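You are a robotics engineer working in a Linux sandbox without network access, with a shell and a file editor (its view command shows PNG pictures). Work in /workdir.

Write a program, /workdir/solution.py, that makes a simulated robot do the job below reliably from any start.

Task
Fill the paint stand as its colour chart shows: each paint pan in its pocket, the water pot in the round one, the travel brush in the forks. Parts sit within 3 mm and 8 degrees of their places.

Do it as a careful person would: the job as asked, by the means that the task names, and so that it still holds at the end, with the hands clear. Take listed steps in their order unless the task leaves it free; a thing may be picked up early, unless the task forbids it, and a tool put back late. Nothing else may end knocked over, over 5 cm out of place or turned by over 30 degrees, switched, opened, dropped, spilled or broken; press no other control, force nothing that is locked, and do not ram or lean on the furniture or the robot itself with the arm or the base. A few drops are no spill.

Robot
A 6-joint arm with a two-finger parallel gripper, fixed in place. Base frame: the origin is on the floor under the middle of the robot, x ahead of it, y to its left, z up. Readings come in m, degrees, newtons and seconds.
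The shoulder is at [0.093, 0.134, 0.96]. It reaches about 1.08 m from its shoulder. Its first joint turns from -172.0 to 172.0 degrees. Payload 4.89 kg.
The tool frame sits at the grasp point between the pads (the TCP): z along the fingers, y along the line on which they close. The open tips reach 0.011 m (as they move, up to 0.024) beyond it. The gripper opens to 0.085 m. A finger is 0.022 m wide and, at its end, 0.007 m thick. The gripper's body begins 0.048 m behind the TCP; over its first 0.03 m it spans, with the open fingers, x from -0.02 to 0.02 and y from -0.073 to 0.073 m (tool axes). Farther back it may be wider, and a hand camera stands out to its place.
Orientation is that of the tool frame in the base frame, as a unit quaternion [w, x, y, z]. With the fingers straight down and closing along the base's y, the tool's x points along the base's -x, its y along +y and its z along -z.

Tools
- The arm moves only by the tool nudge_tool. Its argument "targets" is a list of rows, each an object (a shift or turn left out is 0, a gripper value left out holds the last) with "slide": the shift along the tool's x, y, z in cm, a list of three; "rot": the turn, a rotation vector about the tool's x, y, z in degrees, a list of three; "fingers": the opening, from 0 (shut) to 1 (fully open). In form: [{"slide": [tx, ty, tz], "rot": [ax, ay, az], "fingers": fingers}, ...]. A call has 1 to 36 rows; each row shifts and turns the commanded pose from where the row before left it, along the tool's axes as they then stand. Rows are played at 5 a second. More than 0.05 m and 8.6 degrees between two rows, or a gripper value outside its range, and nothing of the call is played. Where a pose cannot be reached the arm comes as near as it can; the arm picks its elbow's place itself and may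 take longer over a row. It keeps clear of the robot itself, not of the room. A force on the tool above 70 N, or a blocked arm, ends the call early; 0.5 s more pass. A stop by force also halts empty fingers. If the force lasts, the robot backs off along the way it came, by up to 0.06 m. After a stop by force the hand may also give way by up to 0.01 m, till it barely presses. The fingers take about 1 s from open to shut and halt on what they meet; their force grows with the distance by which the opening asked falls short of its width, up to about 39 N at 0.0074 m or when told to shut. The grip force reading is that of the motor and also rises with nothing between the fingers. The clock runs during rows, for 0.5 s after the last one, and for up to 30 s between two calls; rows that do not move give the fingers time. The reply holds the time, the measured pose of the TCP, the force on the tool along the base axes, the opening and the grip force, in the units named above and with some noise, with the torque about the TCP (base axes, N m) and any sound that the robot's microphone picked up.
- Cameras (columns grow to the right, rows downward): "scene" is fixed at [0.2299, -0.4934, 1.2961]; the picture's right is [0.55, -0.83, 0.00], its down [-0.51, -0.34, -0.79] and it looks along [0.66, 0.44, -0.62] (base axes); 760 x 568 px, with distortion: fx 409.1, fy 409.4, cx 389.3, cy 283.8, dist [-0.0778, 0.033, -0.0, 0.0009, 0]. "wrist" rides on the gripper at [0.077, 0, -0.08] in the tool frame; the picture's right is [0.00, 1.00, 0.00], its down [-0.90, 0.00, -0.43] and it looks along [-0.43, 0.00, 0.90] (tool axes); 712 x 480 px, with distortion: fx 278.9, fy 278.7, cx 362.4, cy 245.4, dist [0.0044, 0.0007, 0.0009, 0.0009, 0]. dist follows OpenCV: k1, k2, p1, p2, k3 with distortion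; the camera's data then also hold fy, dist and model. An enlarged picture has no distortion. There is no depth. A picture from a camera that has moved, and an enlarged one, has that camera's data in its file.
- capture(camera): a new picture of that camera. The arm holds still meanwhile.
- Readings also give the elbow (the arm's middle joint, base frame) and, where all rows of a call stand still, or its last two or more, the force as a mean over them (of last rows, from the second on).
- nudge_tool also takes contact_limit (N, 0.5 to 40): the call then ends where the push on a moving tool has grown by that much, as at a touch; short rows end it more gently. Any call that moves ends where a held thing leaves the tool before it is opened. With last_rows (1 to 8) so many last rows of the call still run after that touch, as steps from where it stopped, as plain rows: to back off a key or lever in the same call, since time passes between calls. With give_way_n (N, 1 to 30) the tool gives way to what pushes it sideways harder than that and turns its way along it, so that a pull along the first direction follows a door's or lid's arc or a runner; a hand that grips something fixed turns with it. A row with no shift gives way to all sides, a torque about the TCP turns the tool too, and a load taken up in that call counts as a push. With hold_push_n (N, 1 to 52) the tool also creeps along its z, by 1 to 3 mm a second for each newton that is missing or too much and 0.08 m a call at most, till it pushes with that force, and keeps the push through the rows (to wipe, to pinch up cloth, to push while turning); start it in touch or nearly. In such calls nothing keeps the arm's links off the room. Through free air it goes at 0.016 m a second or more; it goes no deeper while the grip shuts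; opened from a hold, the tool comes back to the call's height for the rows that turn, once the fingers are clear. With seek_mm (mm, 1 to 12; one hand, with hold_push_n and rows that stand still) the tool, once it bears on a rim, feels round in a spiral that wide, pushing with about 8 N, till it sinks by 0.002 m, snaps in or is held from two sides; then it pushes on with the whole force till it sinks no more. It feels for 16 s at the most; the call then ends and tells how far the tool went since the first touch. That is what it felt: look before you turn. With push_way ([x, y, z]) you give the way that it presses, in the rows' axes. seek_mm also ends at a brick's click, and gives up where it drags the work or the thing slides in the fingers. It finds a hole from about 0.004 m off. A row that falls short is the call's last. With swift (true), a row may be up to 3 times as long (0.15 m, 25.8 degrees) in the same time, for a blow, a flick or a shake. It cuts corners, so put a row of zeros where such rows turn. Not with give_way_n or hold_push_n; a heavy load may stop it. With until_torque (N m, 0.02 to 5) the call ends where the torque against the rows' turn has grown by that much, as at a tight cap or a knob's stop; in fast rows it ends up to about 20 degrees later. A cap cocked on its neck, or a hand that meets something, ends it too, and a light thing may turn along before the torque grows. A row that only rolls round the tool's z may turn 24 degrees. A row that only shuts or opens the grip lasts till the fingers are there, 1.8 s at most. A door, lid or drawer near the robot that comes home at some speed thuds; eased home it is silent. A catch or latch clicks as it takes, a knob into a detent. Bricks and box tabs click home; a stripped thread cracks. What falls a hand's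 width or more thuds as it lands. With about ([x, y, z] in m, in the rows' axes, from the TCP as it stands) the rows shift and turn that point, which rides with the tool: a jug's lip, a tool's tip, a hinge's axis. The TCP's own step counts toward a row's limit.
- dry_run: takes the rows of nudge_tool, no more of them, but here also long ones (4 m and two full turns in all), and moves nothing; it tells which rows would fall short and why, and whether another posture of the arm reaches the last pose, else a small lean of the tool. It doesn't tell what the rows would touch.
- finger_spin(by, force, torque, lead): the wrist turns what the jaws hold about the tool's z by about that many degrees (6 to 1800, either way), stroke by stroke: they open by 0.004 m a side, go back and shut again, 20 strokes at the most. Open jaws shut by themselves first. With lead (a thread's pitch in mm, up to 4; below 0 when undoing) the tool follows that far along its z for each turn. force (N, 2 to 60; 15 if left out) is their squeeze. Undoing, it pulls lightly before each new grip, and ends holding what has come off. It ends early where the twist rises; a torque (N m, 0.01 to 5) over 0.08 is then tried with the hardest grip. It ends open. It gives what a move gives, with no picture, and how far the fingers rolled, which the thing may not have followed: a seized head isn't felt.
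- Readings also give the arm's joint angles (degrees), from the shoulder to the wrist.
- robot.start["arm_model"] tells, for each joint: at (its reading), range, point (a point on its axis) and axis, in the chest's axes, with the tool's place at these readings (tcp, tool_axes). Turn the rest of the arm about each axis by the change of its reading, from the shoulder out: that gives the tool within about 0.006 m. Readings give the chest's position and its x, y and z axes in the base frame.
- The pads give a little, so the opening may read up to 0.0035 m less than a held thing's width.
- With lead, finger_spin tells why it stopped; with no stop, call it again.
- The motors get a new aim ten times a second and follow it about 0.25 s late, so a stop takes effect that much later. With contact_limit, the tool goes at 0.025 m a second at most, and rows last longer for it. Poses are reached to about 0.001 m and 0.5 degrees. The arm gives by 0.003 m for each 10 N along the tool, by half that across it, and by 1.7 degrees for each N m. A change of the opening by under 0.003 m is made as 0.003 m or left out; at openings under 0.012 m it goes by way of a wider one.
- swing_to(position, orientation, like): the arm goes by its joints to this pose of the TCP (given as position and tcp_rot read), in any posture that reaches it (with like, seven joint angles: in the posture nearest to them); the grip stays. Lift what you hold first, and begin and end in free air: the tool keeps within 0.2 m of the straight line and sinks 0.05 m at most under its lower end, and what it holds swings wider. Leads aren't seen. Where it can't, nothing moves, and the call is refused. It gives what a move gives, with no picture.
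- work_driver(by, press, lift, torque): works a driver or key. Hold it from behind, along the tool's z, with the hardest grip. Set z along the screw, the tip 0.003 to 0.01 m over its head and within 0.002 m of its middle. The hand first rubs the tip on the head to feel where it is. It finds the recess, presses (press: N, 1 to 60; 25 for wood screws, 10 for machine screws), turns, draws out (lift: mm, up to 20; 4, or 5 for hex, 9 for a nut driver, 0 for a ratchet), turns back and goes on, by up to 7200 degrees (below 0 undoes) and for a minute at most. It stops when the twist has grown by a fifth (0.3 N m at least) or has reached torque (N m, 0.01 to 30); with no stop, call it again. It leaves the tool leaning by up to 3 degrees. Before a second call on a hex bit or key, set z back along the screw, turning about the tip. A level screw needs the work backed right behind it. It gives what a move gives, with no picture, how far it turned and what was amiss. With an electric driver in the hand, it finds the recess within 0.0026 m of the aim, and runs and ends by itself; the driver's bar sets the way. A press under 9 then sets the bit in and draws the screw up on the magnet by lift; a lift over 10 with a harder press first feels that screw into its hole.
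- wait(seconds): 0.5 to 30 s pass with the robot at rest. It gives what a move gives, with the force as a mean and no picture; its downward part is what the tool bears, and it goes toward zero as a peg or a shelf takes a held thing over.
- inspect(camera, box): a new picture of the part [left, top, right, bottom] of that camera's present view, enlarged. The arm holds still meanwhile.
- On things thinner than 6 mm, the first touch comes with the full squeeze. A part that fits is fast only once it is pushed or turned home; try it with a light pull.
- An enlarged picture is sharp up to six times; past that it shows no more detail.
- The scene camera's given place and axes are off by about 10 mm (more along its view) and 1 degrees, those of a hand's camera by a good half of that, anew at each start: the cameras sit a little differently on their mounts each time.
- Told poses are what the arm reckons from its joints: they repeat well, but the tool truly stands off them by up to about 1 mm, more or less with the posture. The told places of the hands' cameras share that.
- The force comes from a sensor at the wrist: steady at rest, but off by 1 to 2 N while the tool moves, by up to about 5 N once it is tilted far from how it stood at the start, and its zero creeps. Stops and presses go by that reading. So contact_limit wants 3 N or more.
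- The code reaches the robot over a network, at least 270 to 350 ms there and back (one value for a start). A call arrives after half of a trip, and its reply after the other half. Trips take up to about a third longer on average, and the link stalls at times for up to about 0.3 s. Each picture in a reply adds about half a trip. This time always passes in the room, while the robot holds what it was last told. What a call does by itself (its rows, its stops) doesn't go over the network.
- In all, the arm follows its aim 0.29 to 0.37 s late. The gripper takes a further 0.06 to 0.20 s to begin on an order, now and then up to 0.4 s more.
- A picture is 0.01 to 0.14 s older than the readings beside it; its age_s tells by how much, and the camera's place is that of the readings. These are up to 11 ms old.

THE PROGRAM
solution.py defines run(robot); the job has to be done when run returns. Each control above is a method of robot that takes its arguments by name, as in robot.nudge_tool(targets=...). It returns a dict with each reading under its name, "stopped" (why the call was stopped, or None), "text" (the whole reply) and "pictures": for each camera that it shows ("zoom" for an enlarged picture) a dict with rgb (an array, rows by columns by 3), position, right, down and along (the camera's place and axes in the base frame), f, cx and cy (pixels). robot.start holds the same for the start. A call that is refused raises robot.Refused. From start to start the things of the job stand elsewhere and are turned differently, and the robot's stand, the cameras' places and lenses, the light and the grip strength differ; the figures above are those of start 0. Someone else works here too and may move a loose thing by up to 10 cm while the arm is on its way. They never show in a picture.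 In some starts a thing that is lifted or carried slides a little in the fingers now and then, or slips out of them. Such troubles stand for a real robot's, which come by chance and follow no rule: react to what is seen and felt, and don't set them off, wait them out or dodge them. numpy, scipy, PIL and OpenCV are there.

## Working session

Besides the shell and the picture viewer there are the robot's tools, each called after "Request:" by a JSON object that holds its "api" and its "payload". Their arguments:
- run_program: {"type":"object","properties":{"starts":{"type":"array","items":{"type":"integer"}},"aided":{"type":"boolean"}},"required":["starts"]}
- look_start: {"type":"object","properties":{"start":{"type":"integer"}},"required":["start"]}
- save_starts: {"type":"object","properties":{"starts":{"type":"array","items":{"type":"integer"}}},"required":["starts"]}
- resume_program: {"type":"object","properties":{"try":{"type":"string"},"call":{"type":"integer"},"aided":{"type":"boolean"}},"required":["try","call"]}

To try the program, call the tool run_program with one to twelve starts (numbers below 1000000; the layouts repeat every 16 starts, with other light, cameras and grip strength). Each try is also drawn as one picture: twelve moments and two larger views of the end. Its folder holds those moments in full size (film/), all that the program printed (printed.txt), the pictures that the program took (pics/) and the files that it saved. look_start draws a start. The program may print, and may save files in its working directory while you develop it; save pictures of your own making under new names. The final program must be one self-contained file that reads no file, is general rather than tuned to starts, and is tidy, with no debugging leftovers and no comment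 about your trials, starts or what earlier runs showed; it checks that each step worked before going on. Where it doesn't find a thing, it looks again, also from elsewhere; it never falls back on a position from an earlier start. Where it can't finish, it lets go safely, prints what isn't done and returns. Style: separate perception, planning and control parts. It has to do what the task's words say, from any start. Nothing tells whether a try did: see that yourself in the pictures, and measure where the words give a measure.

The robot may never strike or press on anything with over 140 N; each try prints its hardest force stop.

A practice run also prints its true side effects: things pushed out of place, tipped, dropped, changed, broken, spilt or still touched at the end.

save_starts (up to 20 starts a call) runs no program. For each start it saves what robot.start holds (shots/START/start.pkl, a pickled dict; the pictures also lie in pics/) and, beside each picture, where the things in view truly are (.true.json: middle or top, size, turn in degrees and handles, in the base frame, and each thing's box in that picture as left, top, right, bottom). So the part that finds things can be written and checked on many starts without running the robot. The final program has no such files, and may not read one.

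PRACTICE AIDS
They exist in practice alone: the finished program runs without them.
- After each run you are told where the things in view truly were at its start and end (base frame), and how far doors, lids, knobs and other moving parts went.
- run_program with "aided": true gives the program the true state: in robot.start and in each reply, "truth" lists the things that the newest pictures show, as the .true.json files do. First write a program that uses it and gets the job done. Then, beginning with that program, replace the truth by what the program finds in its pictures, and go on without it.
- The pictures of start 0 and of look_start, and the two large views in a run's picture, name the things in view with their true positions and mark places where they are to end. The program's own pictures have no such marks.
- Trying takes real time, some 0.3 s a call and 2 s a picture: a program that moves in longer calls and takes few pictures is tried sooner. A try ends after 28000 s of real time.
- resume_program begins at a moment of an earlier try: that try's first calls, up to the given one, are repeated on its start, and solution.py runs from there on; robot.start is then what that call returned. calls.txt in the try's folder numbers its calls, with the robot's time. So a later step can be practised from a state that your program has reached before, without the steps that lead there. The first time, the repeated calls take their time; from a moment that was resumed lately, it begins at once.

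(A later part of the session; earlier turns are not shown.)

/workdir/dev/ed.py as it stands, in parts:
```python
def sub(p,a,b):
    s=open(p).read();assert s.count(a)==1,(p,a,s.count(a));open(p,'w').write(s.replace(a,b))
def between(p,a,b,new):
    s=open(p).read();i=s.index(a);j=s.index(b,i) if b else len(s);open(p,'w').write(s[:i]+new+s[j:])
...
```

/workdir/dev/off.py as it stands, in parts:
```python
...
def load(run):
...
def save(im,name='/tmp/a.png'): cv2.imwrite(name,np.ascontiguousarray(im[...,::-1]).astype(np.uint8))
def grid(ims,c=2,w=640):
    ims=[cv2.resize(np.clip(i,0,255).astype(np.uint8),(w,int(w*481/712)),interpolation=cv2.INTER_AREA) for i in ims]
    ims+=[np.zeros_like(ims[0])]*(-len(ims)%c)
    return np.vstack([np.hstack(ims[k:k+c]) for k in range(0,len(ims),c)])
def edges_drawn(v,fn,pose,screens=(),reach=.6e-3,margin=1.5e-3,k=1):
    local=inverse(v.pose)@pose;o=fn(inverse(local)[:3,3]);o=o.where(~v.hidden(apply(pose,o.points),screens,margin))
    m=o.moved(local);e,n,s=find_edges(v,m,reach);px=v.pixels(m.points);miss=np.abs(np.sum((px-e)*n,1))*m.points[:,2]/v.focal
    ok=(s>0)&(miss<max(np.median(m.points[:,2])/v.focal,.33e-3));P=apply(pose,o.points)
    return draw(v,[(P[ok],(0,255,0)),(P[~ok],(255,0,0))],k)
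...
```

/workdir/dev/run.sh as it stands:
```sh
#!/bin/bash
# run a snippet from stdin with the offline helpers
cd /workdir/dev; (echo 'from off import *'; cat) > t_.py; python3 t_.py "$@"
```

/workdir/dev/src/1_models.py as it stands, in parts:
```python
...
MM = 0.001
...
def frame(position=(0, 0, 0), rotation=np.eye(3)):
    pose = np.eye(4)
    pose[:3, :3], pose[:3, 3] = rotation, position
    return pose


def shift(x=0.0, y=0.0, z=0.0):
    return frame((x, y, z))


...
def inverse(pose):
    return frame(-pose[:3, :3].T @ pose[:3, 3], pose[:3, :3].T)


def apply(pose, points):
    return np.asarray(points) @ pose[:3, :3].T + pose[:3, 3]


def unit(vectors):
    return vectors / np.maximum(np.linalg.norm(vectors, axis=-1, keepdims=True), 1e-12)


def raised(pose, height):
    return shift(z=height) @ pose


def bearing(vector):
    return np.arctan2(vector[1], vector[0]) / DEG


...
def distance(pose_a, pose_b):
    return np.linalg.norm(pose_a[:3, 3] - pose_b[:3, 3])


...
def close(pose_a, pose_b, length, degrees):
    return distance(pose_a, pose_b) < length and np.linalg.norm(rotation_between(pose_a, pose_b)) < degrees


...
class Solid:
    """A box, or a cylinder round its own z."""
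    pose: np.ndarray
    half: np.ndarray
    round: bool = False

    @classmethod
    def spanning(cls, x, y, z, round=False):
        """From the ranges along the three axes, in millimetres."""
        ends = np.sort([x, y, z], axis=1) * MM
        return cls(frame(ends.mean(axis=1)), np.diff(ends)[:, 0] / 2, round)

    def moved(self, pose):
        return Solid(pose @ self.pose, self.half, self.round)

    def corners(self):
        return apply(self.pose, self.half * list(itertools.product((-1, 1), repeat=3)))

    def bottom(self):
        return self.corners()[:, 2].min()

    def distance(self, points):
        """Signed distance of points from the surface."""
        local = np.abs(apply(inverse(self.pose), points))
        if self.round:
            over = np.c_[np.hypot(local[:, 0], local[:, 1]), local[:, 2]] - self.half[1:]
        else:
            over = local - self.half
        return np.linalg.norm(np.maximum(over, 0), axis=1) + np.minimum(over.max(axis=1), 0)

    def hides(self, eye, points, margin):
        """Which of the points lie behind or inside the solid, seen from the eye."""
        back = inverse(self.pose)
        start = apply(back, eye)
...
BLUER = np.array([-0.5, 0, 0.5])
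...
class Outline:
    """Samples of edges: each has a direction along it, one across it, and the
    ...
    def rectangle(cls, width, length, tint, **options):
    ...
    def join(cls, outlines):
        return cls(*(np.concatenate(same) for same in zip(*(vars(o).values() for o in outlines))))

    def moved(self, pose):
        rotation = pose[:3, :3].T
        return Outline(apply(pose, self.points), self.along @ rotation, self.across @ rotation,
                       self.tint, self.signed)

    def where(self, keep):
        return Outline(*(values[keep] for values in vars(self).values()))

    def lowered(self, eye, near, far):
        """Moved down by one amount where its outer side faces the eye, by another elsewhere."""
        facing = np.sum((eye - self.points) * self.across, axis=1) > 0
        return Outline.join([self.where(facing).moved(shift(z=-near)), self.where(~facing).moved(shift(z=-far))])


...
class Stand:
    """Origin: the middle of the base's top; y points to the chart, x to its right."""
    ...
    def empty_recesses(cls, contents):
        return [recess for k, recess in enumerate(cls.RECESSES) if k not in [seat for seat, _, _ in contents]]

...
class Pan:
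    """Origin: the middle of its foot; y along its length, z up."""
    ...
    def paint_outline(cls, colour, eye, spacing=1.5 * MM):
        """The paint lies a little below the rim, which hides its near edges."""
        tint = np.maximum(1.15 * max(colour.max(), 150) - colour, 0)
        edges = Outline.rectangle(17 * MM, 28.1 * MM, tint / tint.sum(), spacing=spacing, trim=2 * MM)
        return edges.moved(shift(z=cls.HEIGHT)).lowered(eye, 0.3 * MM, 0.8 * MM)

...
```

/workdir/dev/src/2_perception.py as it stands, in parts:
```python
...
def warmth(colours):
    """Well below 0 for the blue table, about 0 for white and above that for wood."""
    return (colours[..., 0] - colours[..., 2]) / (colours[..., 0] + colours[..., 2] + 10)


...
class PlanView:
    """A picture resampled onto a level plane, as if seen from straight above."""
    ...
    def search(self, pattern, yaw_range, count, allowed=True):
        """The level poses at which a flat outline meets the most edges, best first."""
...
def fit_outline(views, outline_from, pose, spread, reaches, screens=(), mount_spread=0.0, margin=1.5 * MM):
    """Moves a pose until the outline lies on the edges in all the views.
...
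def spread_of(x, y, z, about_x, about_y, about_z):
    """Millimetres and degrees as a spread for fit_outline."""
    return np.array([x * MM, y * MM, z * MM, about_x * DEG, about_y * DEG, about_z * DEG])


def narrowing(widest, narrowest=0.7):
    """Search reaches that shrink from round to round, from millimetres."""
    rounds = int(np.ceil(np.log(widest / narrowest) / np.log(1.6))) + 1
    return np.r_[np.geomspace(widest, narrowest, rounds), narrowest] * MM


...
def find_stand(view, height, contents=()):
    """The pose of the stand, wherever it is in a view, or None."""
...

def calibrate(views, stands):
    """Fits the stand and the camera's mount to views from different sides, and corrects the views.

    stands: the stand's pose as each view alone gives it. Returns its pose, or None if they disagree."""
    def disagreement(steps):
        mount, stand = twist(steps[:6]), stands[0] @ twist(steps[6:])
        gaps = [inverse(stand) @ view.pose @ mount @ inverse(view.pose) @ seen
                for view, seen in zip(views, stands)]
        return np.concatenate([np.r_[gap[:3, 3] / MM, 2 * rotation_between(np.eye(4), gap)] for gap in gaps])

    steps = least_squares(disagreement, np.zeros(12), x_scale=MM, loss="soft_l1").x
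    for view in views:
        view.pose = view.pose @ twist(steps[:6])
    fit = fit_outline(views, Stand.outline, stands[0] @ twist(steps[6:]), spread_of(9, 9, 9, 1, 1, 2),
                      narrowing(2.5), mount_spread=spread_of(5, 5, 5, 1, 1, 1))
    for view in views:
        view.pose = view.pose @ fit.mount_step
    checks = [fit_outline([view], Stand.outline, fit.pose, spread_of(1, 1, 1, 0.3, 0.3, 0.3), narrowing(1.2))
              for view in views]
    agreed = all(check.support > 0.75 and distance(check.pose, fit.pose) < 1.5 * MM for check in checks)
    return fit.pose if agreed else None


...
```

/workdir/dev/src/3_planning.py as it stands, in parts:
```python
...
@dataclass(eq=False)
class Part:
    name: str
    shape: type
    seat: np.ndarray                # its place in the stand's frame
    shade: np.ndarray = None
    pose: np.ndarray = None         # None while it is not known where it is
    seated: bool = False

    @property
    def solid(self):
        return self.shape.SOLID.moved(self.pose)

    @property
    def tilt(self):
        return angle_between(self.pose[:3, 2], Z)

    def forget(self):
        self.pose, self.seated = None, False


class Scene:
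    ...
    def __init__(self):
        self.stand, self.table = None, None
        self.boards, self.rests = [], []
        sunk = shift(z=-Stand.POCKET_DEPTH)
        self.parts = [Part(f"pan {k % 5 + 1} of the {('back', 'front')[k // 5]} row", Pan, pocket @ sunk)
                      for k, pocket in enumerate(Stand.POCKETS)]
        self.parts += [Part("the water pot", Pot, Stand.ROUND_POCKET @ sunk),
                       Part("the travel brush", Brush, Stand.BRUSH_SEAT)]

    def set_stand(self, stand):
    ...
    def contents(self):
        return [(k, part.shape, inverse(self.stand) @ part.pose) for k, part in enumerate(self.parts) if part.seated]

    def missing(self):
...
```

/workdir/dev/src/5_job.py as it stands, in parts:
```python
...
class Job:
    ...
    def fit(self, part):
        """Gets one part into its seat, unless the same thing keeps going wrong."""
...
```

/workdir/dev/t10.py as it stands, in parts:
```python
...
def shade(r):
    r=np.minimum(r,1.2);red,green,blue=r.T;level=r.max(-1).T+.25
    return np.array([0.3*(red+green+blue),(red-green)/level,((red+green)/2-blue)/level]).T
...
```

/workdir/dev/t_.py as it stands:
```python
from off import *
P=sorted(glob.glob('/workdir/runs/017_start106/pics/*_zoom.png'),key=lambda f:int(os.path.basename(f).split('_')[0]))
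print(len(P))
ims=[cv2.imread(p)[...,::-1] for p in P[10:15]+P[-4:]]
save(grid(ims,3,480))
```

```bash
cd /workdir; dev/run.sh <<'E'
L,view,scene=load('018_start106')
ims=[]
for i in (75,77,79,12):
    v=view(i);sc=scene(i)
    ims.append(edges_drawn(v,partial(Stand.outline,contents=sc.contents()),sc.stand,k=1))
    print(i,v.image.shape,v.focal)
save(grid(ims,2,712))
E
sed -n 1,250p dev/src/2_perception.py
```

```text
75 (481, 712, 3) 280.3
77 (481, 712, 3) 280.3
79 (481, 712, 3) 280.3
12 (481, 712, 3) 280.3


# =============================================================================
# Perception
# =============================================================================

GAMMA = 2.0
WHITE = 0.85     # the least whiteness of the pans' and the pot's walls


def whiteness(colours):
    return colours.min(axis=-1) / (colours.max(axis=-1) + 3)


def warmth(colours):
    """Well below 0 for the blue table, about 0 for white and above that for wood."""
    return (colours[..., 0] - colours[..., 2]) / (colours[..., 0] + colours[..., 2] + 10)


class View:
    """An enlarged, hence undistorted, picture of the hand camera."""

    def __init__(self, picture, tool, opening, mount_error, cast):
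        self.image, self.cast = (picture["rgb"] / cast).astype(np.float32), cast
        self.size = np.array(self.image.shape[1::-1])
        self.focal = picture["f"]
        self.centre = np.array([picture["cx"], picture["cy"]])
        self.told = camera_pose(picture)
        self.tool, self.opening = tool, opening
        self.pose = self.told @ mount_error

    @property
    def eye(self):
        return self.pose[:3, 3]

    def pixels(self, local):
        """Where points given in the camera's own axes appear."""
        return self.focal * local[..., :2] / np.maximum(local[..., 2:], 1e-3) + self.centre

    def project(self, points):
        return self.pixels(apply(inverse(self.pose), points))

    def holds(self, pixels, border=2):
        return np.all((pixels >= border) & (pixels < self.size - border), axis=-1)

    def sample(self, pixels):
        grid = np.atleast_3d(pixels).reshape(-1, pixels.shape[-2], 2).astype(np.float32)
        colours = cv2.remap(self.image, grid, None, cv2.INTER_LINEAR, borderMode=cv2.BORDER_REPLICATE)
        return colours.reshape(pixels.shape[:-1] + (3,))

    def colour(self, points):
        return np.median(self.sample(self.project(points)), axis=0)

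    def hidden(self, points, screens=(), margin=1.5 * MM):
        """Which points are out of the picture, or behind the hand or one of the screens."""
        hidden = ~self.holds(self.project(points))
        hand = [solid.moved(self.tool) for solid in Hand.fingers(self.opening) + Hand.BODY]
        for solid in hand + list(screens):
            hidden |= solid.hides(self.eye, points, margin)
        return hidden

    def colourless(self):
        """The same view with each pixel as light as it is free of colour, so that white things stand out."""
        plain = copy.copy(self)
        plain.image = np.dstack([255 * whiteness(cv2.GaussianBlur(self.image, (0, 0), 1))] * 3)
        return plain

    def ground_at(self, pixels, height):
        rays = np.c_[(pixels - self.centre) / self.focal, np.ones(len(pixels))] @ self.pose[:3, :3].T
        return self.eye + rays * (height - self.eye[2]) / np.minimum(rays[:, 2:], -0.3)


def camera_pose(picture):
    axes = np.array([picture["right"], picture["down"], picture["along"]]).T
    return frame(picture["position"], Rotation.from_matrix(axes).as_matrix())


def patch(pose, width, length, count=7):
    """A grid of points on the xy plane of a pose."""
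    x, y = np.meshgrid(np.linspace(-width / 2, width / 2, count), np.linspace(-length / 2, length / 2, count))
    return apply(pose, np.c_[x.ravel(), y.ravel(), np.zeros(x.size)])


# --- finding outlines anywhere on a level plane ------------------------------

class PlanView:
    """A picture resampled onto a level plane, as if seen from straight above."""

    def __init__(self, view, height, cell, around=None, radius=0.55):
        corners = view.ground_at(view.size * np.array([(0, 0), (0, 1), (1, 0), (1, 1)]), height)[:, :2]
        around = corners.mean(axis=0) if around is None else around[:2]
        self.low = np.maximum(corners.min(axis=0), around - radius)
        high = np.maximum(np.minimum(corners.max(axis=0), around + radius), self.low + 8 * cell)
        x, y = np.meshgrid(*(np.arange(a, b, cell) for a, b in zip(self.low, high)), indexing="ij")
        self.height, self.cell = height, cell
        self.points = np.stack([x, y, np.full_like(x, height)], axis=-1)
        pixels = view.project(self.points).astype(np.float32)
        blur = 0.45 * cell * view.focal / abs(view.eye[2] - height)
        self.image = cv2.remap(cv2.GaussianBlur(view.image, (0, 0), blur), pixels, None,
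                               cv2.INTER_LINEAR, borderMode=cv2.BORDER_REPLICATE)
        self.seen = view.holds(pixels)

    def edge_field(self):
        """Edge strength (0 to 1) and doubled edge direction as complex numbers."""
        image = np.log(self.image + 20)
        slope = cv2.Sobel(image, -1, 0, 1) + 1j * cv2.Sobel(image, -1, 1, 0)
        edges = np.mean((slope / 8) ** 2, axis=2) * self.seen
        edges = edges / (np.abs(edges) + 0.025 ** 2)
        return cv2.GaussianBlur(edges.real, (0, 0), 0.7) + 1j * cv2.GaussianBlur(edges.imag, (0, 0), 0.7)

    def search(self, pattern, yaw_range, count, allowed=True):
        """The level poses at which a flat outline meets the most edges, best first."""
        extent = np.linalg.norm(pattern.points[:, :2], axis=1).max() / self.cell
        rows, columns = self.seen.shape
        shape = [fft.next_fast_len(int(n + extent) + 2) for n in (rows, columns)]
        spectrum = fft.fft2(self.edge_field().astype(np.complex64), shape)
        best, best_yaw = np.full((rows, columns), -1.0), np.zeros((rows, columns))
        for yaw in np.arange(0, max(yaw_range, 1), min(2 / extent / DEG, 8)):
            turned = pattern.moved(turn(Z, yaw))
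            normal = turned.along[:, 1] - 1j * turned.along[:, 0]
            kernel = np.zeros(shape, np.complex64)
            np.add.at(kernel, tuple(np.round(turned.points[:, :2] / self.cell).astype(int).T), normal ** 2)
            score = fft.ifft2(spectrum * np.conj(fft.fft2(kernel))).real[:rows, :columns] / len(normal)
            best_yaw[score > best] = yaw
            best = np.maximum(best, score)
        best *= self.seen & allowed
        peaks = np.argwhere((best == maximum_filter(best, int(extent / 3) * 2 + 1)) & (best > 0.15))
        peaks = sorted(map(tuple, peaks), key=lambda peak: -best[peak])[:count]
        return [frame(self.points[peak]) @ turn(Z, best_yaw[peak]) for peak in peaks]


# --- fitting outlines to a fraction of a pixel -------------------------------

def find_edges(view, outline, reach):
    """Searches across each sample of an outline, given in the camera's axes.

    Returns the pixels of the edges, their normals, and their strengths (0 where none was found)."""
    start = view.pixels(outline.points)
    along = unit(view.pixels(outline.points + 0.1 * MM * outline.along) - start)
    normal = along[:, ::-1] * (1, -1)
    towards = view.pixels(outline.points + 0.1 * MM * outline.across) - start
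    normal *= np.where(np.sum(towards * normal, axis=1) < 0, -1, 1)[:, None]
    span = max(reach * view.focal / np.median(outline.points[:, 2]), 1.5)
    offsets = np.arange(-np.ceil(span) - 3, np.ceil(span) + 3.1, 0.5)
    track = start[:, None] + offsets[:, None] * normal[:, None]
    profile = np.mean([view.sample(track + side * along[:, None]) for side in (-2, -1, 0, 1, 2)], axis=0)
    level = profile.mean(axis=(1, 2), keepdims=True) + 1
    light = level * (profile / level) ** GAMMA / GAMMA
    slope = 2 * gaussian_filter1d(light, 1.5, axis=1, order=1)
    change = np.einsum("nsc,nc->ns", slope, outline.tint)
    change = np.where(outline.signed[:, None], change, np.abs(change))
    change = np.where(outline.tint.any(axis=1)[:, None], change, np.linalg.norm(slope, axis=2) / 1.7)
    crest = (change >= np.roll(change, 1, axis=1)) & (change >= np.roll(change, -1, axis=1))
    rating = change * crest * (np.abs(offsets) <= span) * (1 - 0.4 * (offsets / span) ** 2)
    rating /= gaussian_filter1d(profile.mean(axis=2), 1.5, axis=1) + 5
    best = np.clip(rating.argmax(axis=1), 1, len(offsets) - 2)
    index = np.arange(len(best))
    before, peak, after = (change[index, best + k] for k in (-1, 0, 1))
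    offset = offsets[best] + np.clip(0.25 * (before - after) / np.minimum(before - 2 * peak + after, -1e-6),
                                     -0.5, 0.5)
    found = (rating[index, best] > 0) & (peak > 1.0 + 0.01 * level.ravel())
    return start + offset[:, None] * normal, normal, peak * (found & view.holds(start, span + 3))


@dataclass
class Fit:
    pose: np.ndarray
    support: float          # the share of the seen outline that lies on edges
    seen: float             # the share of the outline that was in view
    contrast: float = 0.0   # like support, but faint edges count for less
    mount_step: np.ndarray = field(default_factory=lambda: np.eye(4))


def fit_outline(views, outline_from, pose, spread, reaches, screens=(), mount_spread=0.0, margin=1.5 * MM):
    """Moves a pose until the outline lies on the edges in all the views.

    spread: how far the pose may be off, along (m) and about (radians) its own axes.
    mount_spread: the same for the camera on the hand, which is then fitted too.
    reaches: how far to look for edges, round by round."""
    spreads = np.r_[spread, np.zeros(6) + mount_spread]
    free = np.flatnonzero(spreads)
    steps = np.zeros(12)

    def in_camera(view, steps):
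        return inverse(view.pose @ twist(steps[6:])) @ pose @ twist(steps[:6])

    def misses(sights, steps):
        return np.concatenate([
            np.sum((view.pixels(apply(in_camera(view, steps), points)) - edge) * normal, axis=1) * scale
            for view, points, edge, normal, scale in sights])

    for reach in reaches:
        sights, strengths, seen, total = [], [], 0, 0
        for view in views:
            local = in_camera(view, steps)
            outline = outline_from(inverse(local)[:3, 3])
            total += len(outline.points)
            outline = outline.where(~view.hidden(apply(view.pose @ local, outline.points), screens, margin))
            seen += len(outline.points)
            if len(outline.points):
                moved = outline.moved(local)
                edge, normal, strength = find_edges(view, moved, reach)
                found = strength > 0
                strengths.extend(strength[found])
                sights.append((view, outline.points[found], edge[found], normal[found],
                               moved.points[found, 2] / view.focal))
        count = len(strengths)
        if count < 12:
            return Fit(pose, 0.0, 0.0)
        grain = np.median(np.concatenate([sight[4] for sight in sights]))
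        noise = max(reach / 5, 0.4 * grain)
        trust = min(1.0, 40 * len(views) / count) / noise ** 2
        for _ in range(4):
            miss = misses(sights, steps)
            slopes = np.column_stack([(misses(sights, steps + 1e-6 * np.eye(12)[k]) - miss) / 1e-6
                                      for k in free])
            weighted = slopes.T * (trust / (1 + (miss / noise) ** 2))
            prior = 1 / spreads[free] ** 2
            steps[free] -= np.linalg.solve(weighted @ slopes + np.diag(prior),
                                           weighted @ miss + prior * steps[free])
    on_edge = np.abs(misses(sights, steps)) < max(grain, 0.65 * reaches[-1], 0.3 * MM)
    contrast = np.sum(on_edge * np.array(strengths) / np.add(strengths, 6))
    return Fit(pose @ twist(steps[:6]), on_edge.sum() / seen, seen / total, contrast / seen, twist(steps[6:]))


def spread_of(x, y, z, about_x, about_y, about_z):
    """Millimetres and degrees as a spread for fit_outline."""
    return np.array([x * MM, y * MM, z * MM, about_x * DEG, about_y * DEG, about_z * DEG])


def narrowing(widest, narrowest=0.7):
    """Search reaches that shrink from round to round, from millimetres."""
    rounds = int(np.ceil(np.log(widest / narrowest) / np.log(1.6))) + 1
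    return np.r_[np.geomspace(widest, narrowest, rounds), narrowest] * MM


# --- the stand, its chart and the boards -------------------------------------

def find_stand(view, height, contents=()):
    """The pose of the stand, wherever it is in a view, or None."""
    plan = PlanView(view, height, 2 * MM)
    wood = cv2.blur(warmth(plan.image), (31, 31)) > 0.08
    pattern = Outline.join(Stand.empty_recesses(contents) + [Stand.BORDER])
    fits = [fit_outline([view], partial(Stand.outline, contents=contents), pose, spread_of(9, 9, 20, 0.7, 0.7, 5),
                        narrowing(6, 1.2)) for pose in plan.search(pattern, 360, 6, wood)]
    fits = [fit for fit in fits if fit.support > 0.7 and fit.seen > 0.25]
    return max(fits, key=lambda fit: fit.support * np.sqrt(fit.seen)).pose if fits else None


def see_stand(view, near, contents, screens):
```

View /tmp/a.png

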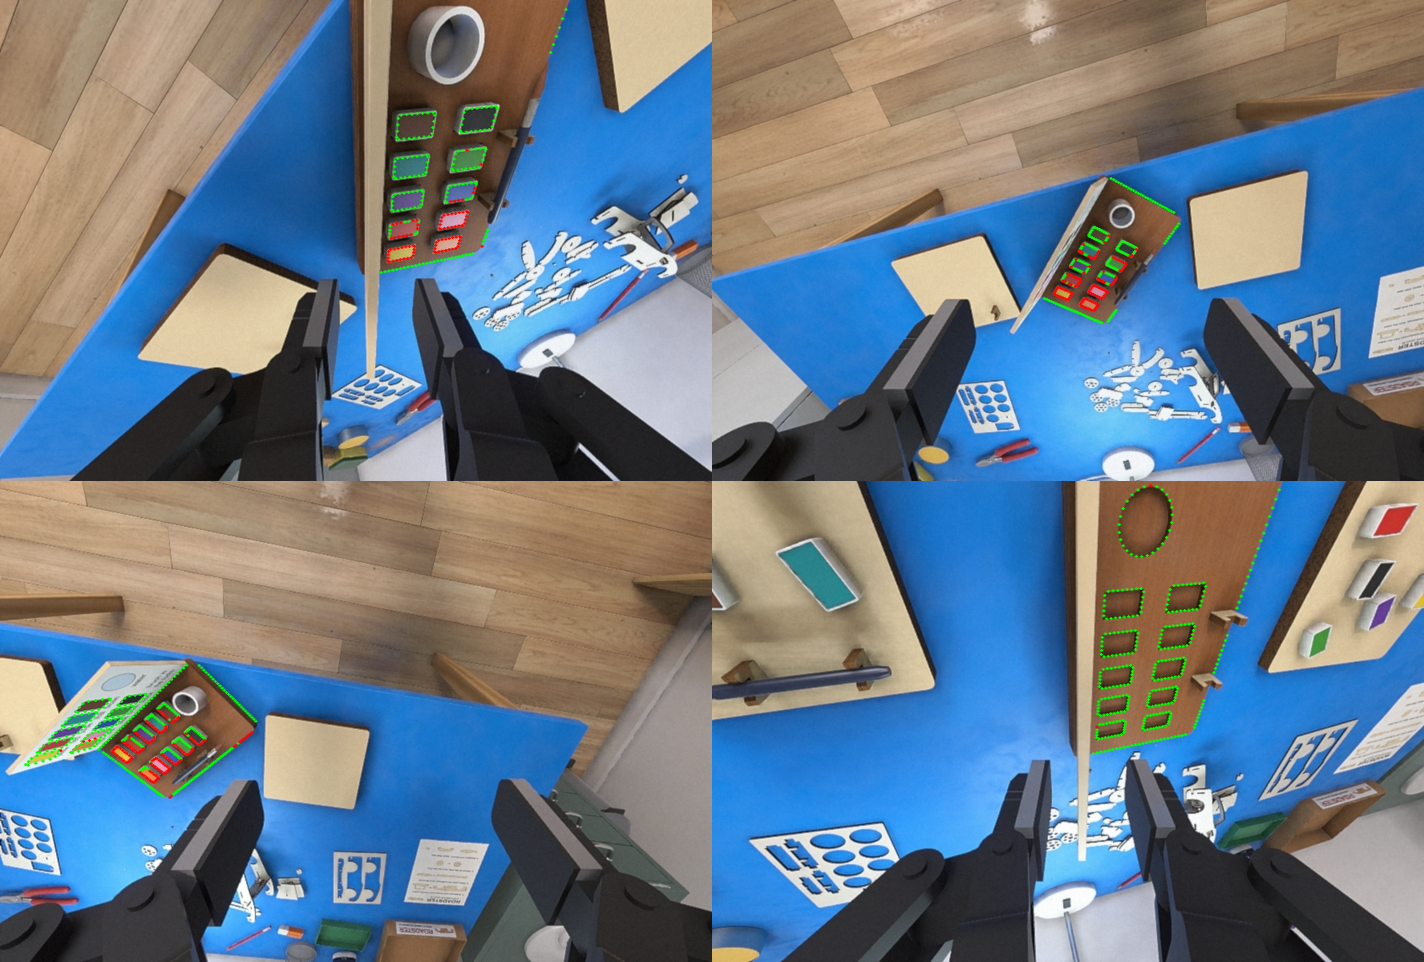

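```bash
cd /workdir; cat dev/src/4_control.py; sed -n 292,420p dev/src/2_perception.py
```

```text
# =============================================================================
# Control
# =============================================================================

class Setback(Exception):
    """A step did not work; what it was for can be tried again."""


class Slip(Setback):
    """What was held has left the fingers."""


class NotFound(Setback):
    """Something was looked for everywhere in vain."""


def tool_pose(reading):
    w, x, y, z = reading["tcp_rot"]
    return frame(reading["position"], Rotation.from_quat([x, y, z, w]).as_matrix())


class Arm:
    """Moves the tool and the fingers, and takes pictures with the hand camera."""
    ROW_TIME, MOST_ROWS, MOST_TURN = 0.2, 36, 7.0

    def __init__(self, robot):
        self.robot = robot
        self.chain = Chain(robot.start)
        self.reading = robot.start
        self.pose = tool_pose(robot.start)
        self.lens = robot.start["pictures"]["wrist"]
        self.told_mounts = [inverse(self.pose) @ camera_pose(self.lens)]
        self.mount_error, self.cast = np.eye(4), np.ones(3)
        self.held_width = None

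    @property
    def opening(self):
        return self.reading["gripper_width"]

    @property
    def told_mount(self):
        mean = np.mean(self.told_mounts, axis=0)
        return frame(mean[:3, 3], Rotation.from_matrix(mean[:3, :3]).as_matrix())

    @property
    def mount(self):
        return self.told_mount @ self.mount_error

    def play(self, rows, **options):
        """One call of the arm. Returns whether all of its rows were played."""
        try:
            self.reading = self.robot.nudge_tool(targets=rows, **options)
        except self.robot.Refused as refusal:
            self.pose = tool_pose(self.reading)
            raise Setback(f"the arm refused a move: {refusal}") from None
        cut_short = bool(self.reading["stopped"]) or "out of reach" in self.reading["text"]
        if cut_short:
            self.pose = tool_pose(self.reading)
        if self.held_width and self.opening < self.held_width - 2 * MM:
            self.held_width = None
            raise Slip("it slipped out of the fingers")
        return not cut_short

    def steps_to(self, start, goal, speed):
        """The poses of the rows of one leg, which begins and ends gently if it is fast."""
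        turning = np.linalg.norm(rotation_between(start, goal))
        turning = max(turning, abs(self.chain.roll(goal) - self.chain.roll(start))) + 30 * distance(start, goal)
        count = int(np.ceil(max(distance(start, goal) / (speed * self.ROW_TIME), turning / self.MOST_TURN)))
        paces = np.ones(count) if speed < 0.04 or count < 2 else np.r_[0.4, np.ones(count - 1), 0.6, 0.25]
        return [self.chain.between(start, goal, share) for share in np.cumsum(paces) / paces.sum()]

    def follow(self, waypoints, speed=0.2, guard=None, settle=0):
        """Goes through the waypoints; with a guard, only until that much force is met.

        Returns whether the last one was reached."""
        poses = [self.pose]
        for goal in waypoints:
            if not close(poses[-1], goal, 0.02 * MM, 0.02):
                poses += self.steps_to(poses[-1], goal, speed)
        poses += [poses[-1]] * settle
        options = {"contact_limit": guard} if guard else {}
        for first in range(0, len(poses) - 1, self.MOST_ROWS):
            chunk = poses[first:first + self.MOST_ROWS + 1]
            rows = [{"slide": (100 * apply(inverse(a), b[:3, 3])).tolist(), "rot": rotation_between(a, b).tolist()}
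                    for a, b in zip(chunk, chunk[1:])]
            self.pose = chunk[-1]
            if not self.play(rows, **options):
                return False
        return True

    def feel_in(self):
        """Presses down lightly and feels round until what is held sinks in.

        Returns the pose at which it was deepest, and takes the load off again."""
        self.play([{}, {}], hold_push_n=8, seek_mm=2, push_way=(-self.pose[2, :3]).tolist())
        deepest = self.pose = tool_pose(self.reading)
        self.follow([raised(deepest, 2 * MM)], speed=0.01, settle=1)
        self.pose = tool_pose(self.reading)
        return deepest

    def open_to(self, opening):
        self.held_width = None
        self.play([{"fingers": float(min(opening / Hand.WIDEST, 1))}, {}])

    def grasp(self, width):
        """Closes on something of this width. Returns whether that is what the fingers met."""
        self.open_to(max(width - 7 * MM, 0))
        if width - 4 * MM < self.opening < width + 1.5 * MM:
            self.held_width = self.opening
        return self.held_width is not None

    def look(self, points=None, margin=10):
        """A picture enlarged so that it just holds the points; without points, all of it."""
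        size = np.array(self.lens["rgb"].shape[1::-1])
        middle, half = size / 2, size / 2
        if points is not None:
            local = apply(inverse(self.pose @ self.mount), points)
            pixels = self.lens["f"] * local[:, :2] / np.maximum(local[:, 2:], 0.02)
            pixels = np.clip(pixels + (self.lens["cx"], self.lens["cy"]), 0, size)
            half = half * np.clip(np.max((np.ptp(pixels, axis=0) + 2 * margin) / size), 1 / 5.5, 1)
            middle = np.clip((pixels.min(axis=0) + pixels.max(axis=0)) / 2, half, size - half)
        box = [int(round(edge)) for edge in np.r_[middle - half, middle + half]]
        picture = self.robot.inspect(camera="wrist", box=box)["pictures"]["zoom"]
        self.told_mounts.append(inverse(tool_pose(self.reading)) @ camera_pose(picture))
        self.pose = camera_pose(picture) @ inverse(self.told_mount)
        return View(picture, self.pose, self.opening, self.mount_error, self.cast)


class Pilot:
    """Brings the hand, and the part in it, from place to place clear of the scene."""

    def __init__(self, arm, scene):
        self.arm, self.scene = arm, scene
        self.part, self.hold = None, None       # what was last taken, and how

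    def load(self):
        """The solid of the held part in the tool frame, or None."""
        return self.part.shape.SOLID.moved(self.hold.held) if self.part and self.arm.held_width else None

    def roll(self):
        return self.arm.chain.roll(self.arm.pose)

    def travel(self, goal, speed=0.2, guard=None, settle=1):
        waypoints = [goal]
        if self.scene.stand is not None:
            room_at = partial(clearance, opening=self.arm.opening, solids=self.scene.obstacles(), load=self.load())
            waypoints = route(self.arm.chain, self.arm.pose, goal, self.scene.stand, room_at)
        if not self.arm.follow(waypoints, speed, guard, settle):
            raise Setback("the arm was stopped on its way")

    def back_off(self):
        way = way_out(self.arm.pose)
        self.arm.follow([self.arm.chain.eased(tool, 3 * MM) for tool in (way[1], way[-1])], speed=0.05, settle=1)

    def lower(self, tool):
        """Feels its way down to a pose and a little beyond. Returns how far above it the hand came to rest."""
        self.arm.follow([raised(tool, -1.5 * MM)], speed=0.006, guard=4)
        return (tool_pose(self.arm.reading) - tool)[2, 3]

def find_clutter(views, around, screens):
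    """The points of the table round a place, 5 mm apart, that are seen not to be bare."""
    points = patch(frame(around), 0.6, 0.6, 121)
    votes = sum(np.where(warmth(view.sample(view.project(points))) < -0.2, 1, -1) * ~view.hidden(points, screens)
                for view in views)
    return points[votes < 0]


def tone(shades):
    """Shades (colours as shares of white) in numbers that depend little on the light: lightness and two chromas."""
    red, green, blue = np.minimum(shades, 1.2).T
    level = np.max([red, green, blue], axis=0) + 0.25
    return np.array([0.3 * (red + green + blue), (red - green) / level, ((red + green) / 2 - blue) / level]).T


def shade_gap(seen, printed):
    """How far a paint is from a swatch, allowing for glare that may veil the paint."""
    glare = np.linspace(0, 0.45, 7)
    veiled = printed + glare[:, None] * (1 - printed)
    return np.min(np.linalg.norm(tone(veiled) - tone(seen), axis=1) + 0.2 * glare)


def read_chart(views, stand):
    """The shades of the chart's swatches in the order of the pockets, or None if one is not seen."""
    shades = []
    for swatch in Stand.SWATCHES:
        pose = stand @ Stand.CHART @ swatch
        paint = patch(pose, 16 * MM, 24 * MM)
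        paper = np.vstack([patch(pose @ shift(x=side * 15.5 * MM), 2 * MM, 24 * MM) for side in (-1, 1)])
        readings = [view.colour(paint) / view.colour(paper) for view in views
                    if unit(apply(inverse(pose), view.eye))[2] > 0.15
                    and not view.hidden(np.vstack([paint, paper]), margin=4 * MM).any()]
        if not readings:
            return None
        shades.append(np.median(readings, axis=0))
    return shades


# --- the loose parts ---------------------------------------------------------

@dataclass
class Sighting:
    pose: np.ndarray
    support: float
    shade: np.ndarray = None


MISMATCH = 0.26     # from here on, a sighting is not taken for a part


def mismatch_of(sighting, shade, last_seen=None):
    """How badly a sighting suits a part: by its outline, its shade, and how far it would have had to move."""
    mismatch = MISMATCH * (1 - sighting.support) + (0 if shade is None else shade_gap(sighting.shade, shade))
    moved = 0.05 if last_seen is None else distance(sighting.pose, last_seen)
    return 0.5 * mismatch if moved < 6 * MM else mismatch + 0.1 * (moved > 0.12)


def like_handle(colours):
    """The brush's handle is a dark, dull blue."""
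    return (np.abs(warmth(colours) + 0.18) < 0.2) & (colours.max(axis=-1) < 170)


def brush_colours_suit(view, pose, screens):
    """Whether a view shows the dark handle, the bright ferrule and the brown hair, as far as it can."""
    stretches = [patch(pose @ shift(x=middle * MM), length * MM, width * MM)
                 for middle, length, width in ((0, 80, 6), (55, 14, 4), (73, 10, 3))]
    handle, ferrule, hair = (view.colour(points) for points in stretches)
    tests = [like_handle(handle), whiteness(ferrule) > 0.7 and ferrule.mean() > 1.3 * handle.mean(),
             warmth(hair) > 0.15]
    shown = [test for test, points in zip(tests, stretches) if view.hidden(points, screens, 0.0).mean() < 0.4]
    return len(shown) > 1 and all(shown)


def paint_colour(view, pose):
    return view.colour(patch(pose @ shift(z=Pan.HEIGHT), 9 * MM, 16 * MM))


def pot_colour(view, pose):
    return view.colour(apply(pose @ shift(z=Pot.HEIGHT), Outline.circle(16.5 * MM, ANY_CHANGE).points))


def colour_cast(view, pot):
    """The tint of light and camera, from the white rim of the pot at this pose."""
    rim = pot_colour(view, pot) * view.cast
    return rim / rim.mean()


def pan_shade(view, pose):
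    """The shade of the paint, or None unless it is even and has a white rim."""
    top = pose @ shift(z=Pan.HEIGHT)
    paint = view.sample(view.project(patch(top, 13 * MM, 23 * MM)))
    ring = Outline.rectangle(18.1 * MM, 29.1 * MM, ANY_CHANGE)
    rings = [ring.points + step * MM * ring.across for step in (-0.4, 0, 0.4)]
    rings = view.sample(view.project(apply(top, rings)))
    rim = rings[rings.min(axis=2).argmax(axis=0), np.arange(rings.shape[1])]
    colour = np.median(paint, axis=0)
    white = np.median(rim[np.argsort(rim.min(axis=1))[len(rim) // 2:]], axis=0)
    even = np.percentile(np.abs(paint - colour).max(axis=1), 80) < 25 + 0.12 * colour.max()
    framed = white.min() > 1.08 * colour.min() + 5 and np.percentile(whiteness(rim), 40) > 0.72
    return colour / white if even and framed else None


def see_pan(view, pose, spread, reaches, screens=()):
    fit = fit_outline([view], partial(Pan.paint_outline, paint_colour(view, pose)), pose, spread, reaches,
                      screens, margin=0.0)
    paint = pan_shade(view, fit.pose) if fit.support > 0.75 and fit.seen > 0.8 else None
    return None if paint is None else Sighting(fit.pose, fit.support, paint)


def see_pot(view, pose, spread, reaches, screens=()):
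    fit = fit_outline([view], Pot.outline, pose, spread * (1, 1, 1, 1, 1, 0), reaches, screens)
    white = whiteness(pot_colour(view, fit.pose)) > 0.78
    return Sighting(fit.pose, fit.support) if white and fit.support > 0.6 and fit.seen > 0.5 else None


def see_brush(view, pose, spread, reaches, screens=()):
    fit = fit_outline([view], Brush.outline, pose, spread * (1, 1, 1, 0, 1, 1), reaches, screens)
    suits = fit.support > 0.6 and fit.seen > 0.5 and brush_colours_suit(view, fit.pose, screens)
    return Sighting(fit.pose, fit.support) if suits else None


SEE = {Pan: see_pan, Pot: see_pot, Brush: see_brush}


def see_resting(view, shape, near, rest_heights, screens):
    """A sighting of an upright part at about this pose, or None.

    Its size tells its distance only roughly; of rest_heights(pose), the heights
```

```bash
cd /workdir; dev/run.sh <<'E'
L,view,scene=load('018_start106')
def make(mode,sc):
    shades={k:p.shade for k,p in enumerate(sc.parts)}
    def outline(cls, eye, contents=()):
        edges = Outline.join(cls.empty_recesses(contents) + [cls.BORDER.lowered(eye, cls.THICK, 0)])
        if unit(apply(inverse(cls.CHART), eye))[2] > 0.2:
            edges = Outline.join([edges, cls.CHART_FOOT, cls.PRINT])
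        for _, shape, pose in contents:
            edges = edges.where(~shape.SOLID.moved(pose).hides(eye, edges.points, 1.5 * MM))
        paints=[]
        for k,shape,pose in contents:
            if shape is not Pan: continue
            e=apply(inverse(pose), eye)
            if mode==0: o=Pan.paint_outline(np.zeros(3),e,spacing=4*MM)
            if mode==1: o=Pan.paint_outline(200*shades[k],e,spacing=4*MM)
            if mode==2: o=Outline.rectangle(19*MM,30*MM,-BLUER,spacing=4*MM,trim=2*MM).moved(shift(z=Pan.HEIGHT)); o=o.where(np.sum((e-o.points)*o.across,axis=1)<0)
            if mode==3:
                if shades[k].max()>0.75 or shades[k].mean()>.5: continue
                o=Pan.paint_outline(200*shades[k],e,spacing=4*MM)
            if mode==4: continue
            paints.append(o.moved(pose))
        edges = Outline.join([edges] + paints)
        tall = [shape.SOLID.moved(pose) for _, shape, pose in contents if shape is not Pan]
        for solid in tall + cls.FORK_SOLIDS + [cls.CHART_BACK]:
            edges = edges.where(~solid.hides(eye, edges.points, 1.5 * MM))
        return edges
    return classmethod(outline)
print(np.round(scene(75).shades(),2))
for i in (72,73,74,75,77,78,79,80):
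    v=view(i);sc=scene(i);out=[]
    for mode in range(5):
        Stand.outline=make(mode,sc)
        f=fit_outline([v], partial(Stand.outline, contents=sc.contents()), sc.stand,spread_of(2, 2, 0.3, 0.15, 0.15, 1), narrowing(2, 0.8))
        s=find_stand(v,sc.stand[2,3],sc.contents())
        out.append(f'{f.support:.2f}/{distance(f.pose,sc.stand)*1e3:.1f} F:{"-" if s is None else round(distance(s,sc.stand)*1e3,1)}')
    print(i,round(v.focal),' | '.join(out))
E
```

```text
[[0.95 0.82 0.21]
 [0.8  0.2  0.21]
 [0.41 0.24 0.62]
 [0.15 0.56 0.6 ]
 [0.43 0.26 0.18]
 [0.92 0.5  0.21]
 [0.95 0.57 0.73]
 [0.19 0.3  0.72]
 [0.26 0.56 0.21]
 [0.18 0.17 0.17]]
72 280 0.96/0.4 F:- | 0.97/0.4 F:- | 0.69/0.5 F:- | 0.97/0.4 F:- | 0.88/0.3 F:-
73 372 0.93/0.2 F:- | 0.93/0.2 F:- | 0.77/0.8 F:- | 0.93/0.3 F:- | 1.00/0.7 F:-
74 422 0.97/0.5 F:- | 0.97/0.5 F:- | 0.77/0.5 F:- | 0.97/0.6 F:- | 0.96/0.6 F:4.0
75 280 0.66/0.4 F:- | 0.70/0.3 F:- | 0.59/1.6 F:- | 0.99/0.4 F:- | 1.00/0.6 F:-
77 280 0.53/1.2 F:- | 0.57/1.2 F:- | 0.69/1.6 F:- | 0.76/1.2 F:- | 0.99/1.1 F:-
78 280 0.49/0.6 F:- | 0.52/0.5 F:- | 0.65/1.5 F:- | 0.70/1.1 F:- | 0.99/0.9 F:-
79 280 0.71/0.8 F:2.0 | 0.73/0.9 F:2.0 | 0.73/1.0 F:2.3 | 0.83/0.8 F:2.0 | 0.97/0.9 F:1.9
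80 422 0.98/0.6 F:- | 0.99/0.6 F:- | 0.72/0.8 F:- | 0.98/0.7 F:- | 0.99/0.7 F:4.8
```

```bash
cd /workdir; dev/run.sh <<'E'
L,view,scene=load('018_start106')
ims=[]
for i in (72,73,74,75,77,78,79,80):
    v=view(i);sc=scene(i);h=sc.stand[2,3];contents=sc.contents()
    plan = PlanView(v, h, 2 * MM)
    wood = cv2.blur(warmth(plan.image), (31, 31))
    k=np.unravel_index(np.argmin(np.linalg.norm(plan.points-sc.stand[:3,3],axis=-1)),wood.shape)
    pattern = Outline.join(Stand.empty_recesses(contents) + [Stand.BORDER])
    def rank(c): return [(n,round(distance(p,sc.stand)*1e3)) for n,p in enumerate(c) if close(p,sc.stand,.02,10)]
    c=plan.search(pattern, 360, 6, wood>.08)
    plan2=PlanView(v,h+8*MM,2*MM)
    pat2=Outline.join([Pan.PATTERN.moved(p) for _,s,p in contents if s is Pan]);pat2=pat2.where(slice(None,None,2))
    c2=plan2.search(pat2,360,6,cv2.blur(warmth(plan2.image), (31, 31))>.03)
    print(i,'wood',round(wood[k],2),rank(c),rank(c2),[ (round(distance(p,sc.stand)*1e3),round(bearing((inverse(sc.stand)@p)[:3,0]))) for p in c2[:3]])
E
```

```text
72 wood 0.14 [] [(0, 8)] [(8, 0), (54, 180), (168, 43)]
73 wood 0.14 [] [(0, 8)] [(8, 0), (55, 180)]
74 wood 0.14 [] [(0, 8)] [(8, 0), (54, 180), (248, -137)]
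75 wood 0.11 [] [(1, 8)] [(54, 180), (8, 0), (222, 86)]
77 wood 0.12 [] [(0, 8)] [(8, 0), (55, 180), (557, -131)]
78 wood 0.1 [] [(0, 8)] [(8, 0), (55, 180), (554, -126)]
79 wood 0.12 [(0, 1)] [(0, 8)] [(8, 0), (54, 180), (629, -133)]
80 wood 0.14 [] [(0, 8)] [(8, 0), (53, 180), (216, 90)]
```

```bash
cd /workdir; cat > /tmp/e.py <<'E'
from ed import *
sub(M,'''    @classmethod
    def empty_recesses(cls, contents):
        return [recess for k, recess in enumerate(cls.RECESSES) if k not in [seat for seat, _, _ in contents]]

    @classmethod
    def outline(cls, eye, contents=()):
        """contents: the number of the seat, the shape and the pose of each part that sits in the stand."""
        edges = Outline.join(cls.empty_recesses(contents) + [cls.BORDER.lowered(eye, cls.THICK, 0)])
        if unit(apply(inverse(cls.CHART), eye))[2] > 0.2:
            edges = Outline.join([edges, cls.CHART_FOOT, cls.PRINT])
        for _, shape, pose in contents:
            edges = edges.where(~shape.SOLID.moved(pose).hides(eye, edges.points, 1.5 * MM))
        paints = [Pan.paint_outline(np.zeros(3), apply(inverse(pose), eye), spacing=4 * MM).moved(pose)
                  for _, shape, pose in contents if shape is Pan]
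        edges = Outline.join([edges] + paints)
        tall = [shape.SOLID.moved(pose) for _, shape, pose in contents if shape is not Pan]
        for solid in tall + cls.FORK_SOLIDS + [cls.CHART_BACK]:
            edges = edges.where(~solid.hides(eye, edges.points, 1.5 * MM))
        return edges
''','''    @classmethod
    def empty_recesses(cls, contents):
        return [recess for k, recess in enumerate(cls.RECESSES) if k not in [part.number for part in contents]]

    @classmethod
    def outline(cls, eye, contents=(), lightest=np.inf):
        """contents: the parts that sit in the stand, posed in its frame. Paints over the lightest are left out."""
        edges = Outline.join(cls.empty_recesses(contents) + [cls.BORDER.lowered(eye, cls.THICK, 0)])
        if unit(apply(inverse(cls.CHART), eye))[2] > 0.2:
            edges = Outline.join([edges, cls.CHART_FOOT, cls.PRINT])
        for part in contents:
            edges = edges.where(~part.solid.hides(eye, edges.points, 1.5 * MM))
        paints = [Pan.paint_outline(np.zeros(3), apply(inverse(pan.pose), eye), spacing=4 * MM).moved(pan.pose)
                  for pan in contents if pan.shape is Pan and pan.shade.mean() < lightest]
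        edges = Outline.join([edges] + paints)
        tall = [part.solid for part in contents if part.shape is not Pan]
        for solid in tall + cls.FORK_SOLIDS + [cls.CHART_BACK]:
            edges = edges.where(~solid.hides(eye, edges.points, 1.5 * MM))
        return edges
''')
between(P,'def find_stand(view','def calibrate(views','''def stand_edges(view, stand, contents):
    """The stand's outline as far as a view resolves it: from afar, light paints merge with their rims."""
    coarse = distance(view.pose, stand) / view.focal > 0.6 * MM
    return partial(Stand.outline, contents=contents, lightest=0.39 if coarse else np.inf)


def find_stand(view, height, contents=()):
    """The pose of the stand, wherever it is in a view, or None. It is known by its pockets, or by the pans in them."""
    pans = [Pan.PATTERN.moved(part.pose) for part in contents if part.shape is Pan]
    searches = [(Stand.empty_recesses(contents) + [Stand.BORDER], 0, 0.08)]
    searches += [(pans, Pan.HEIGHT - Stand.POCKET_DEPTH, 0.02)] if len(pans) > 2 else []
    guesses = []
    for pattern, rise, least_warmth in searches:
        plan = PlanView(view, height + rise, 2 * MM)
        wood = cv2.blur(warmth(plan.image), (31, 31)) > least_warmth
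        guesses += [raised(pose, -rise) for pose in plan.search(Outline.join(pattern), 360, 6, wood)]
    fits = [fit_outline([view], stand_edges(view, guess, contents), guess, spread_of(9, 9, 20, 0.7, 0.7, 5),
                        narrowing(6, 1.2)) for guess in guesses]
    fits = [fit for fit in fits if fit.support > 0.7 and fit.seen > 0.25]
    return max(fits, key=lambda fit: fit.support * np.sqrt(fit.seen)).pose if fits else None


def see_stand(view, near, contents, screens):
    """The pose of the stand if a view shows it within a few millimetres of this one, or None."""
    fits = [fit_outline([view], stand_edges(view, near, contents), near,
                        spread_of(reach, reach, 0.3, 0.15, 0.15, reach / 2), narrowing(reach, 0.8), screens)
            for reach in (2, 5)]
    best = fits[1] if fits[1].support > fits[0].support + 0.05 else fits[0]
    return best.pose if best.support > 0.68 and best.seen > 0.1 else None


''')
sub(L,'''class Part:
    name: str
''','''class Part:
    number: int
    name: str
''')
sub(L,'''        self.parts = [Part(f"pan {k % 5 + 1} of the {('back', 'front')[k // 5]} row", Pan, pocket @ sunk)
                      for k, pocket in enumerate(Stand.POCKETS)]
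        self.parts += [Part("the water pot", Pot, Stand.ROUND_POCKET @ sunk),
                       Part("the travel brush", Brush, Stand.BRUSH_SEAT)]
''','''        self.parts = [Part(k, f"pan {k % 5 + 1} of the {('back', 'front')[k // 5]} row", Pan, pocket @ sunk)
                      for k, pocket in enumerate(Stand.POCKETS)]
        self.parts += [Part(10, "the water pot", Pot, Stand.ROUND_POCKET @ sunk),
                       Part(11, "the travel brush", Brush, Stand.BRUSH_SEAT)]
''')
sub(L,'''        return [(k, part.shape, inverse(self.stand) @ part.pose) for k, part in enumerate(self.parts) if part.seated]
''','''        """The seated parts, posed in the stand's frame."""
        return [replace(part, pose=inverse(self.stand) @ part.pose) for part in self.parts if part.seated]
''')
E
cp -r dev/src dev/src_v4; cd dev; cat ed.py; PYTHONPATH=. python3 /tmp/e.py; grep -n "contents" src/*.py
```

```text
def sub(p,a,b):
    s=open(p).read();assert s.count(a)==1,(p,a,s.count(a));open(p,'w').write(s.replace(a,b))
def between(p,a,b,new):
    s=open(p).read();i=s.index(a);j=s.index(b,i) if b else len(s);open(p,'w').write(s[:i]+new+s[j:])
D='/workdir/dev/src/'
M,P,L,C,J=[D+n for n in('1_models.py','2_perception.py','3_planning.py','4_control.py','5_job.py')]
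T='/workdir/dev/tail.py'
src/1_models.py:288:    def empty_recesses(cls, contents):
src/1_models.py:289:        return [recess for k, recess in enumerate(cls.RECESSES) if k not in [part.number for part in contents]]
src/1_models.py:292:    def outline(cls, eye, contents=(), lightest=np.inf):
src/1_models.py:293:        """contents: the parts that sit in the stand, posed in its frame. Paints over the lightest are left out."""
src/1_models.py:294:        edges = Outline.join(cls.empty_recesses(contents) + [cls.BORDER.lowered(eye, cls.THICK, 0)])
src/1_models.py:297:        for part in contents:
src/1_models.py:300:                  for pan in contents if pan.shape is Pan and pan.shade.mean() < lightest]
src/1_models.py:302:        tall = [part.solid for part in contents if part.shape is not Pan]
src/2_perception.py:239:def stand_edges(view, stand, contents):
src/2_perception.py:242:    return partial(Stand.outline, contents=contents, lightest=0.39 if coarse else np.inf)
src/2_perception.py:245:def find_stand(view, height, contents=()):
src/2_perception.py:247:    pans = [Pan.PATTERN.moved(part.pose) for part in contents if part.shape is Pan]
src/2_perception.py:248:    searches = [(Stand.empty_recesses(contents) + [Stand.BORDER], 0, 0.08)]
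src/2_perception.py:255:    fits = [fit_outline([view], stand_edges(view, guess, contents), guess, spread_of(9, 9, 20, 0.7, 0.7, 5),
src/2_perception.py:261:def see_stand(view, near, contents, screens):
src/2_perception.py:263:    fits = [fit_outline([view], stand_edges(view, near, contents), near,
src/3_planning.py:128:    def contents(self):
src/5_job.py:65:        stand = see_stand(view, scene.stand, scene.contents(), screens)
src/5_job.py:78:            stand = find_stand(view, scene.stand[2, 3], scene.contents())
```

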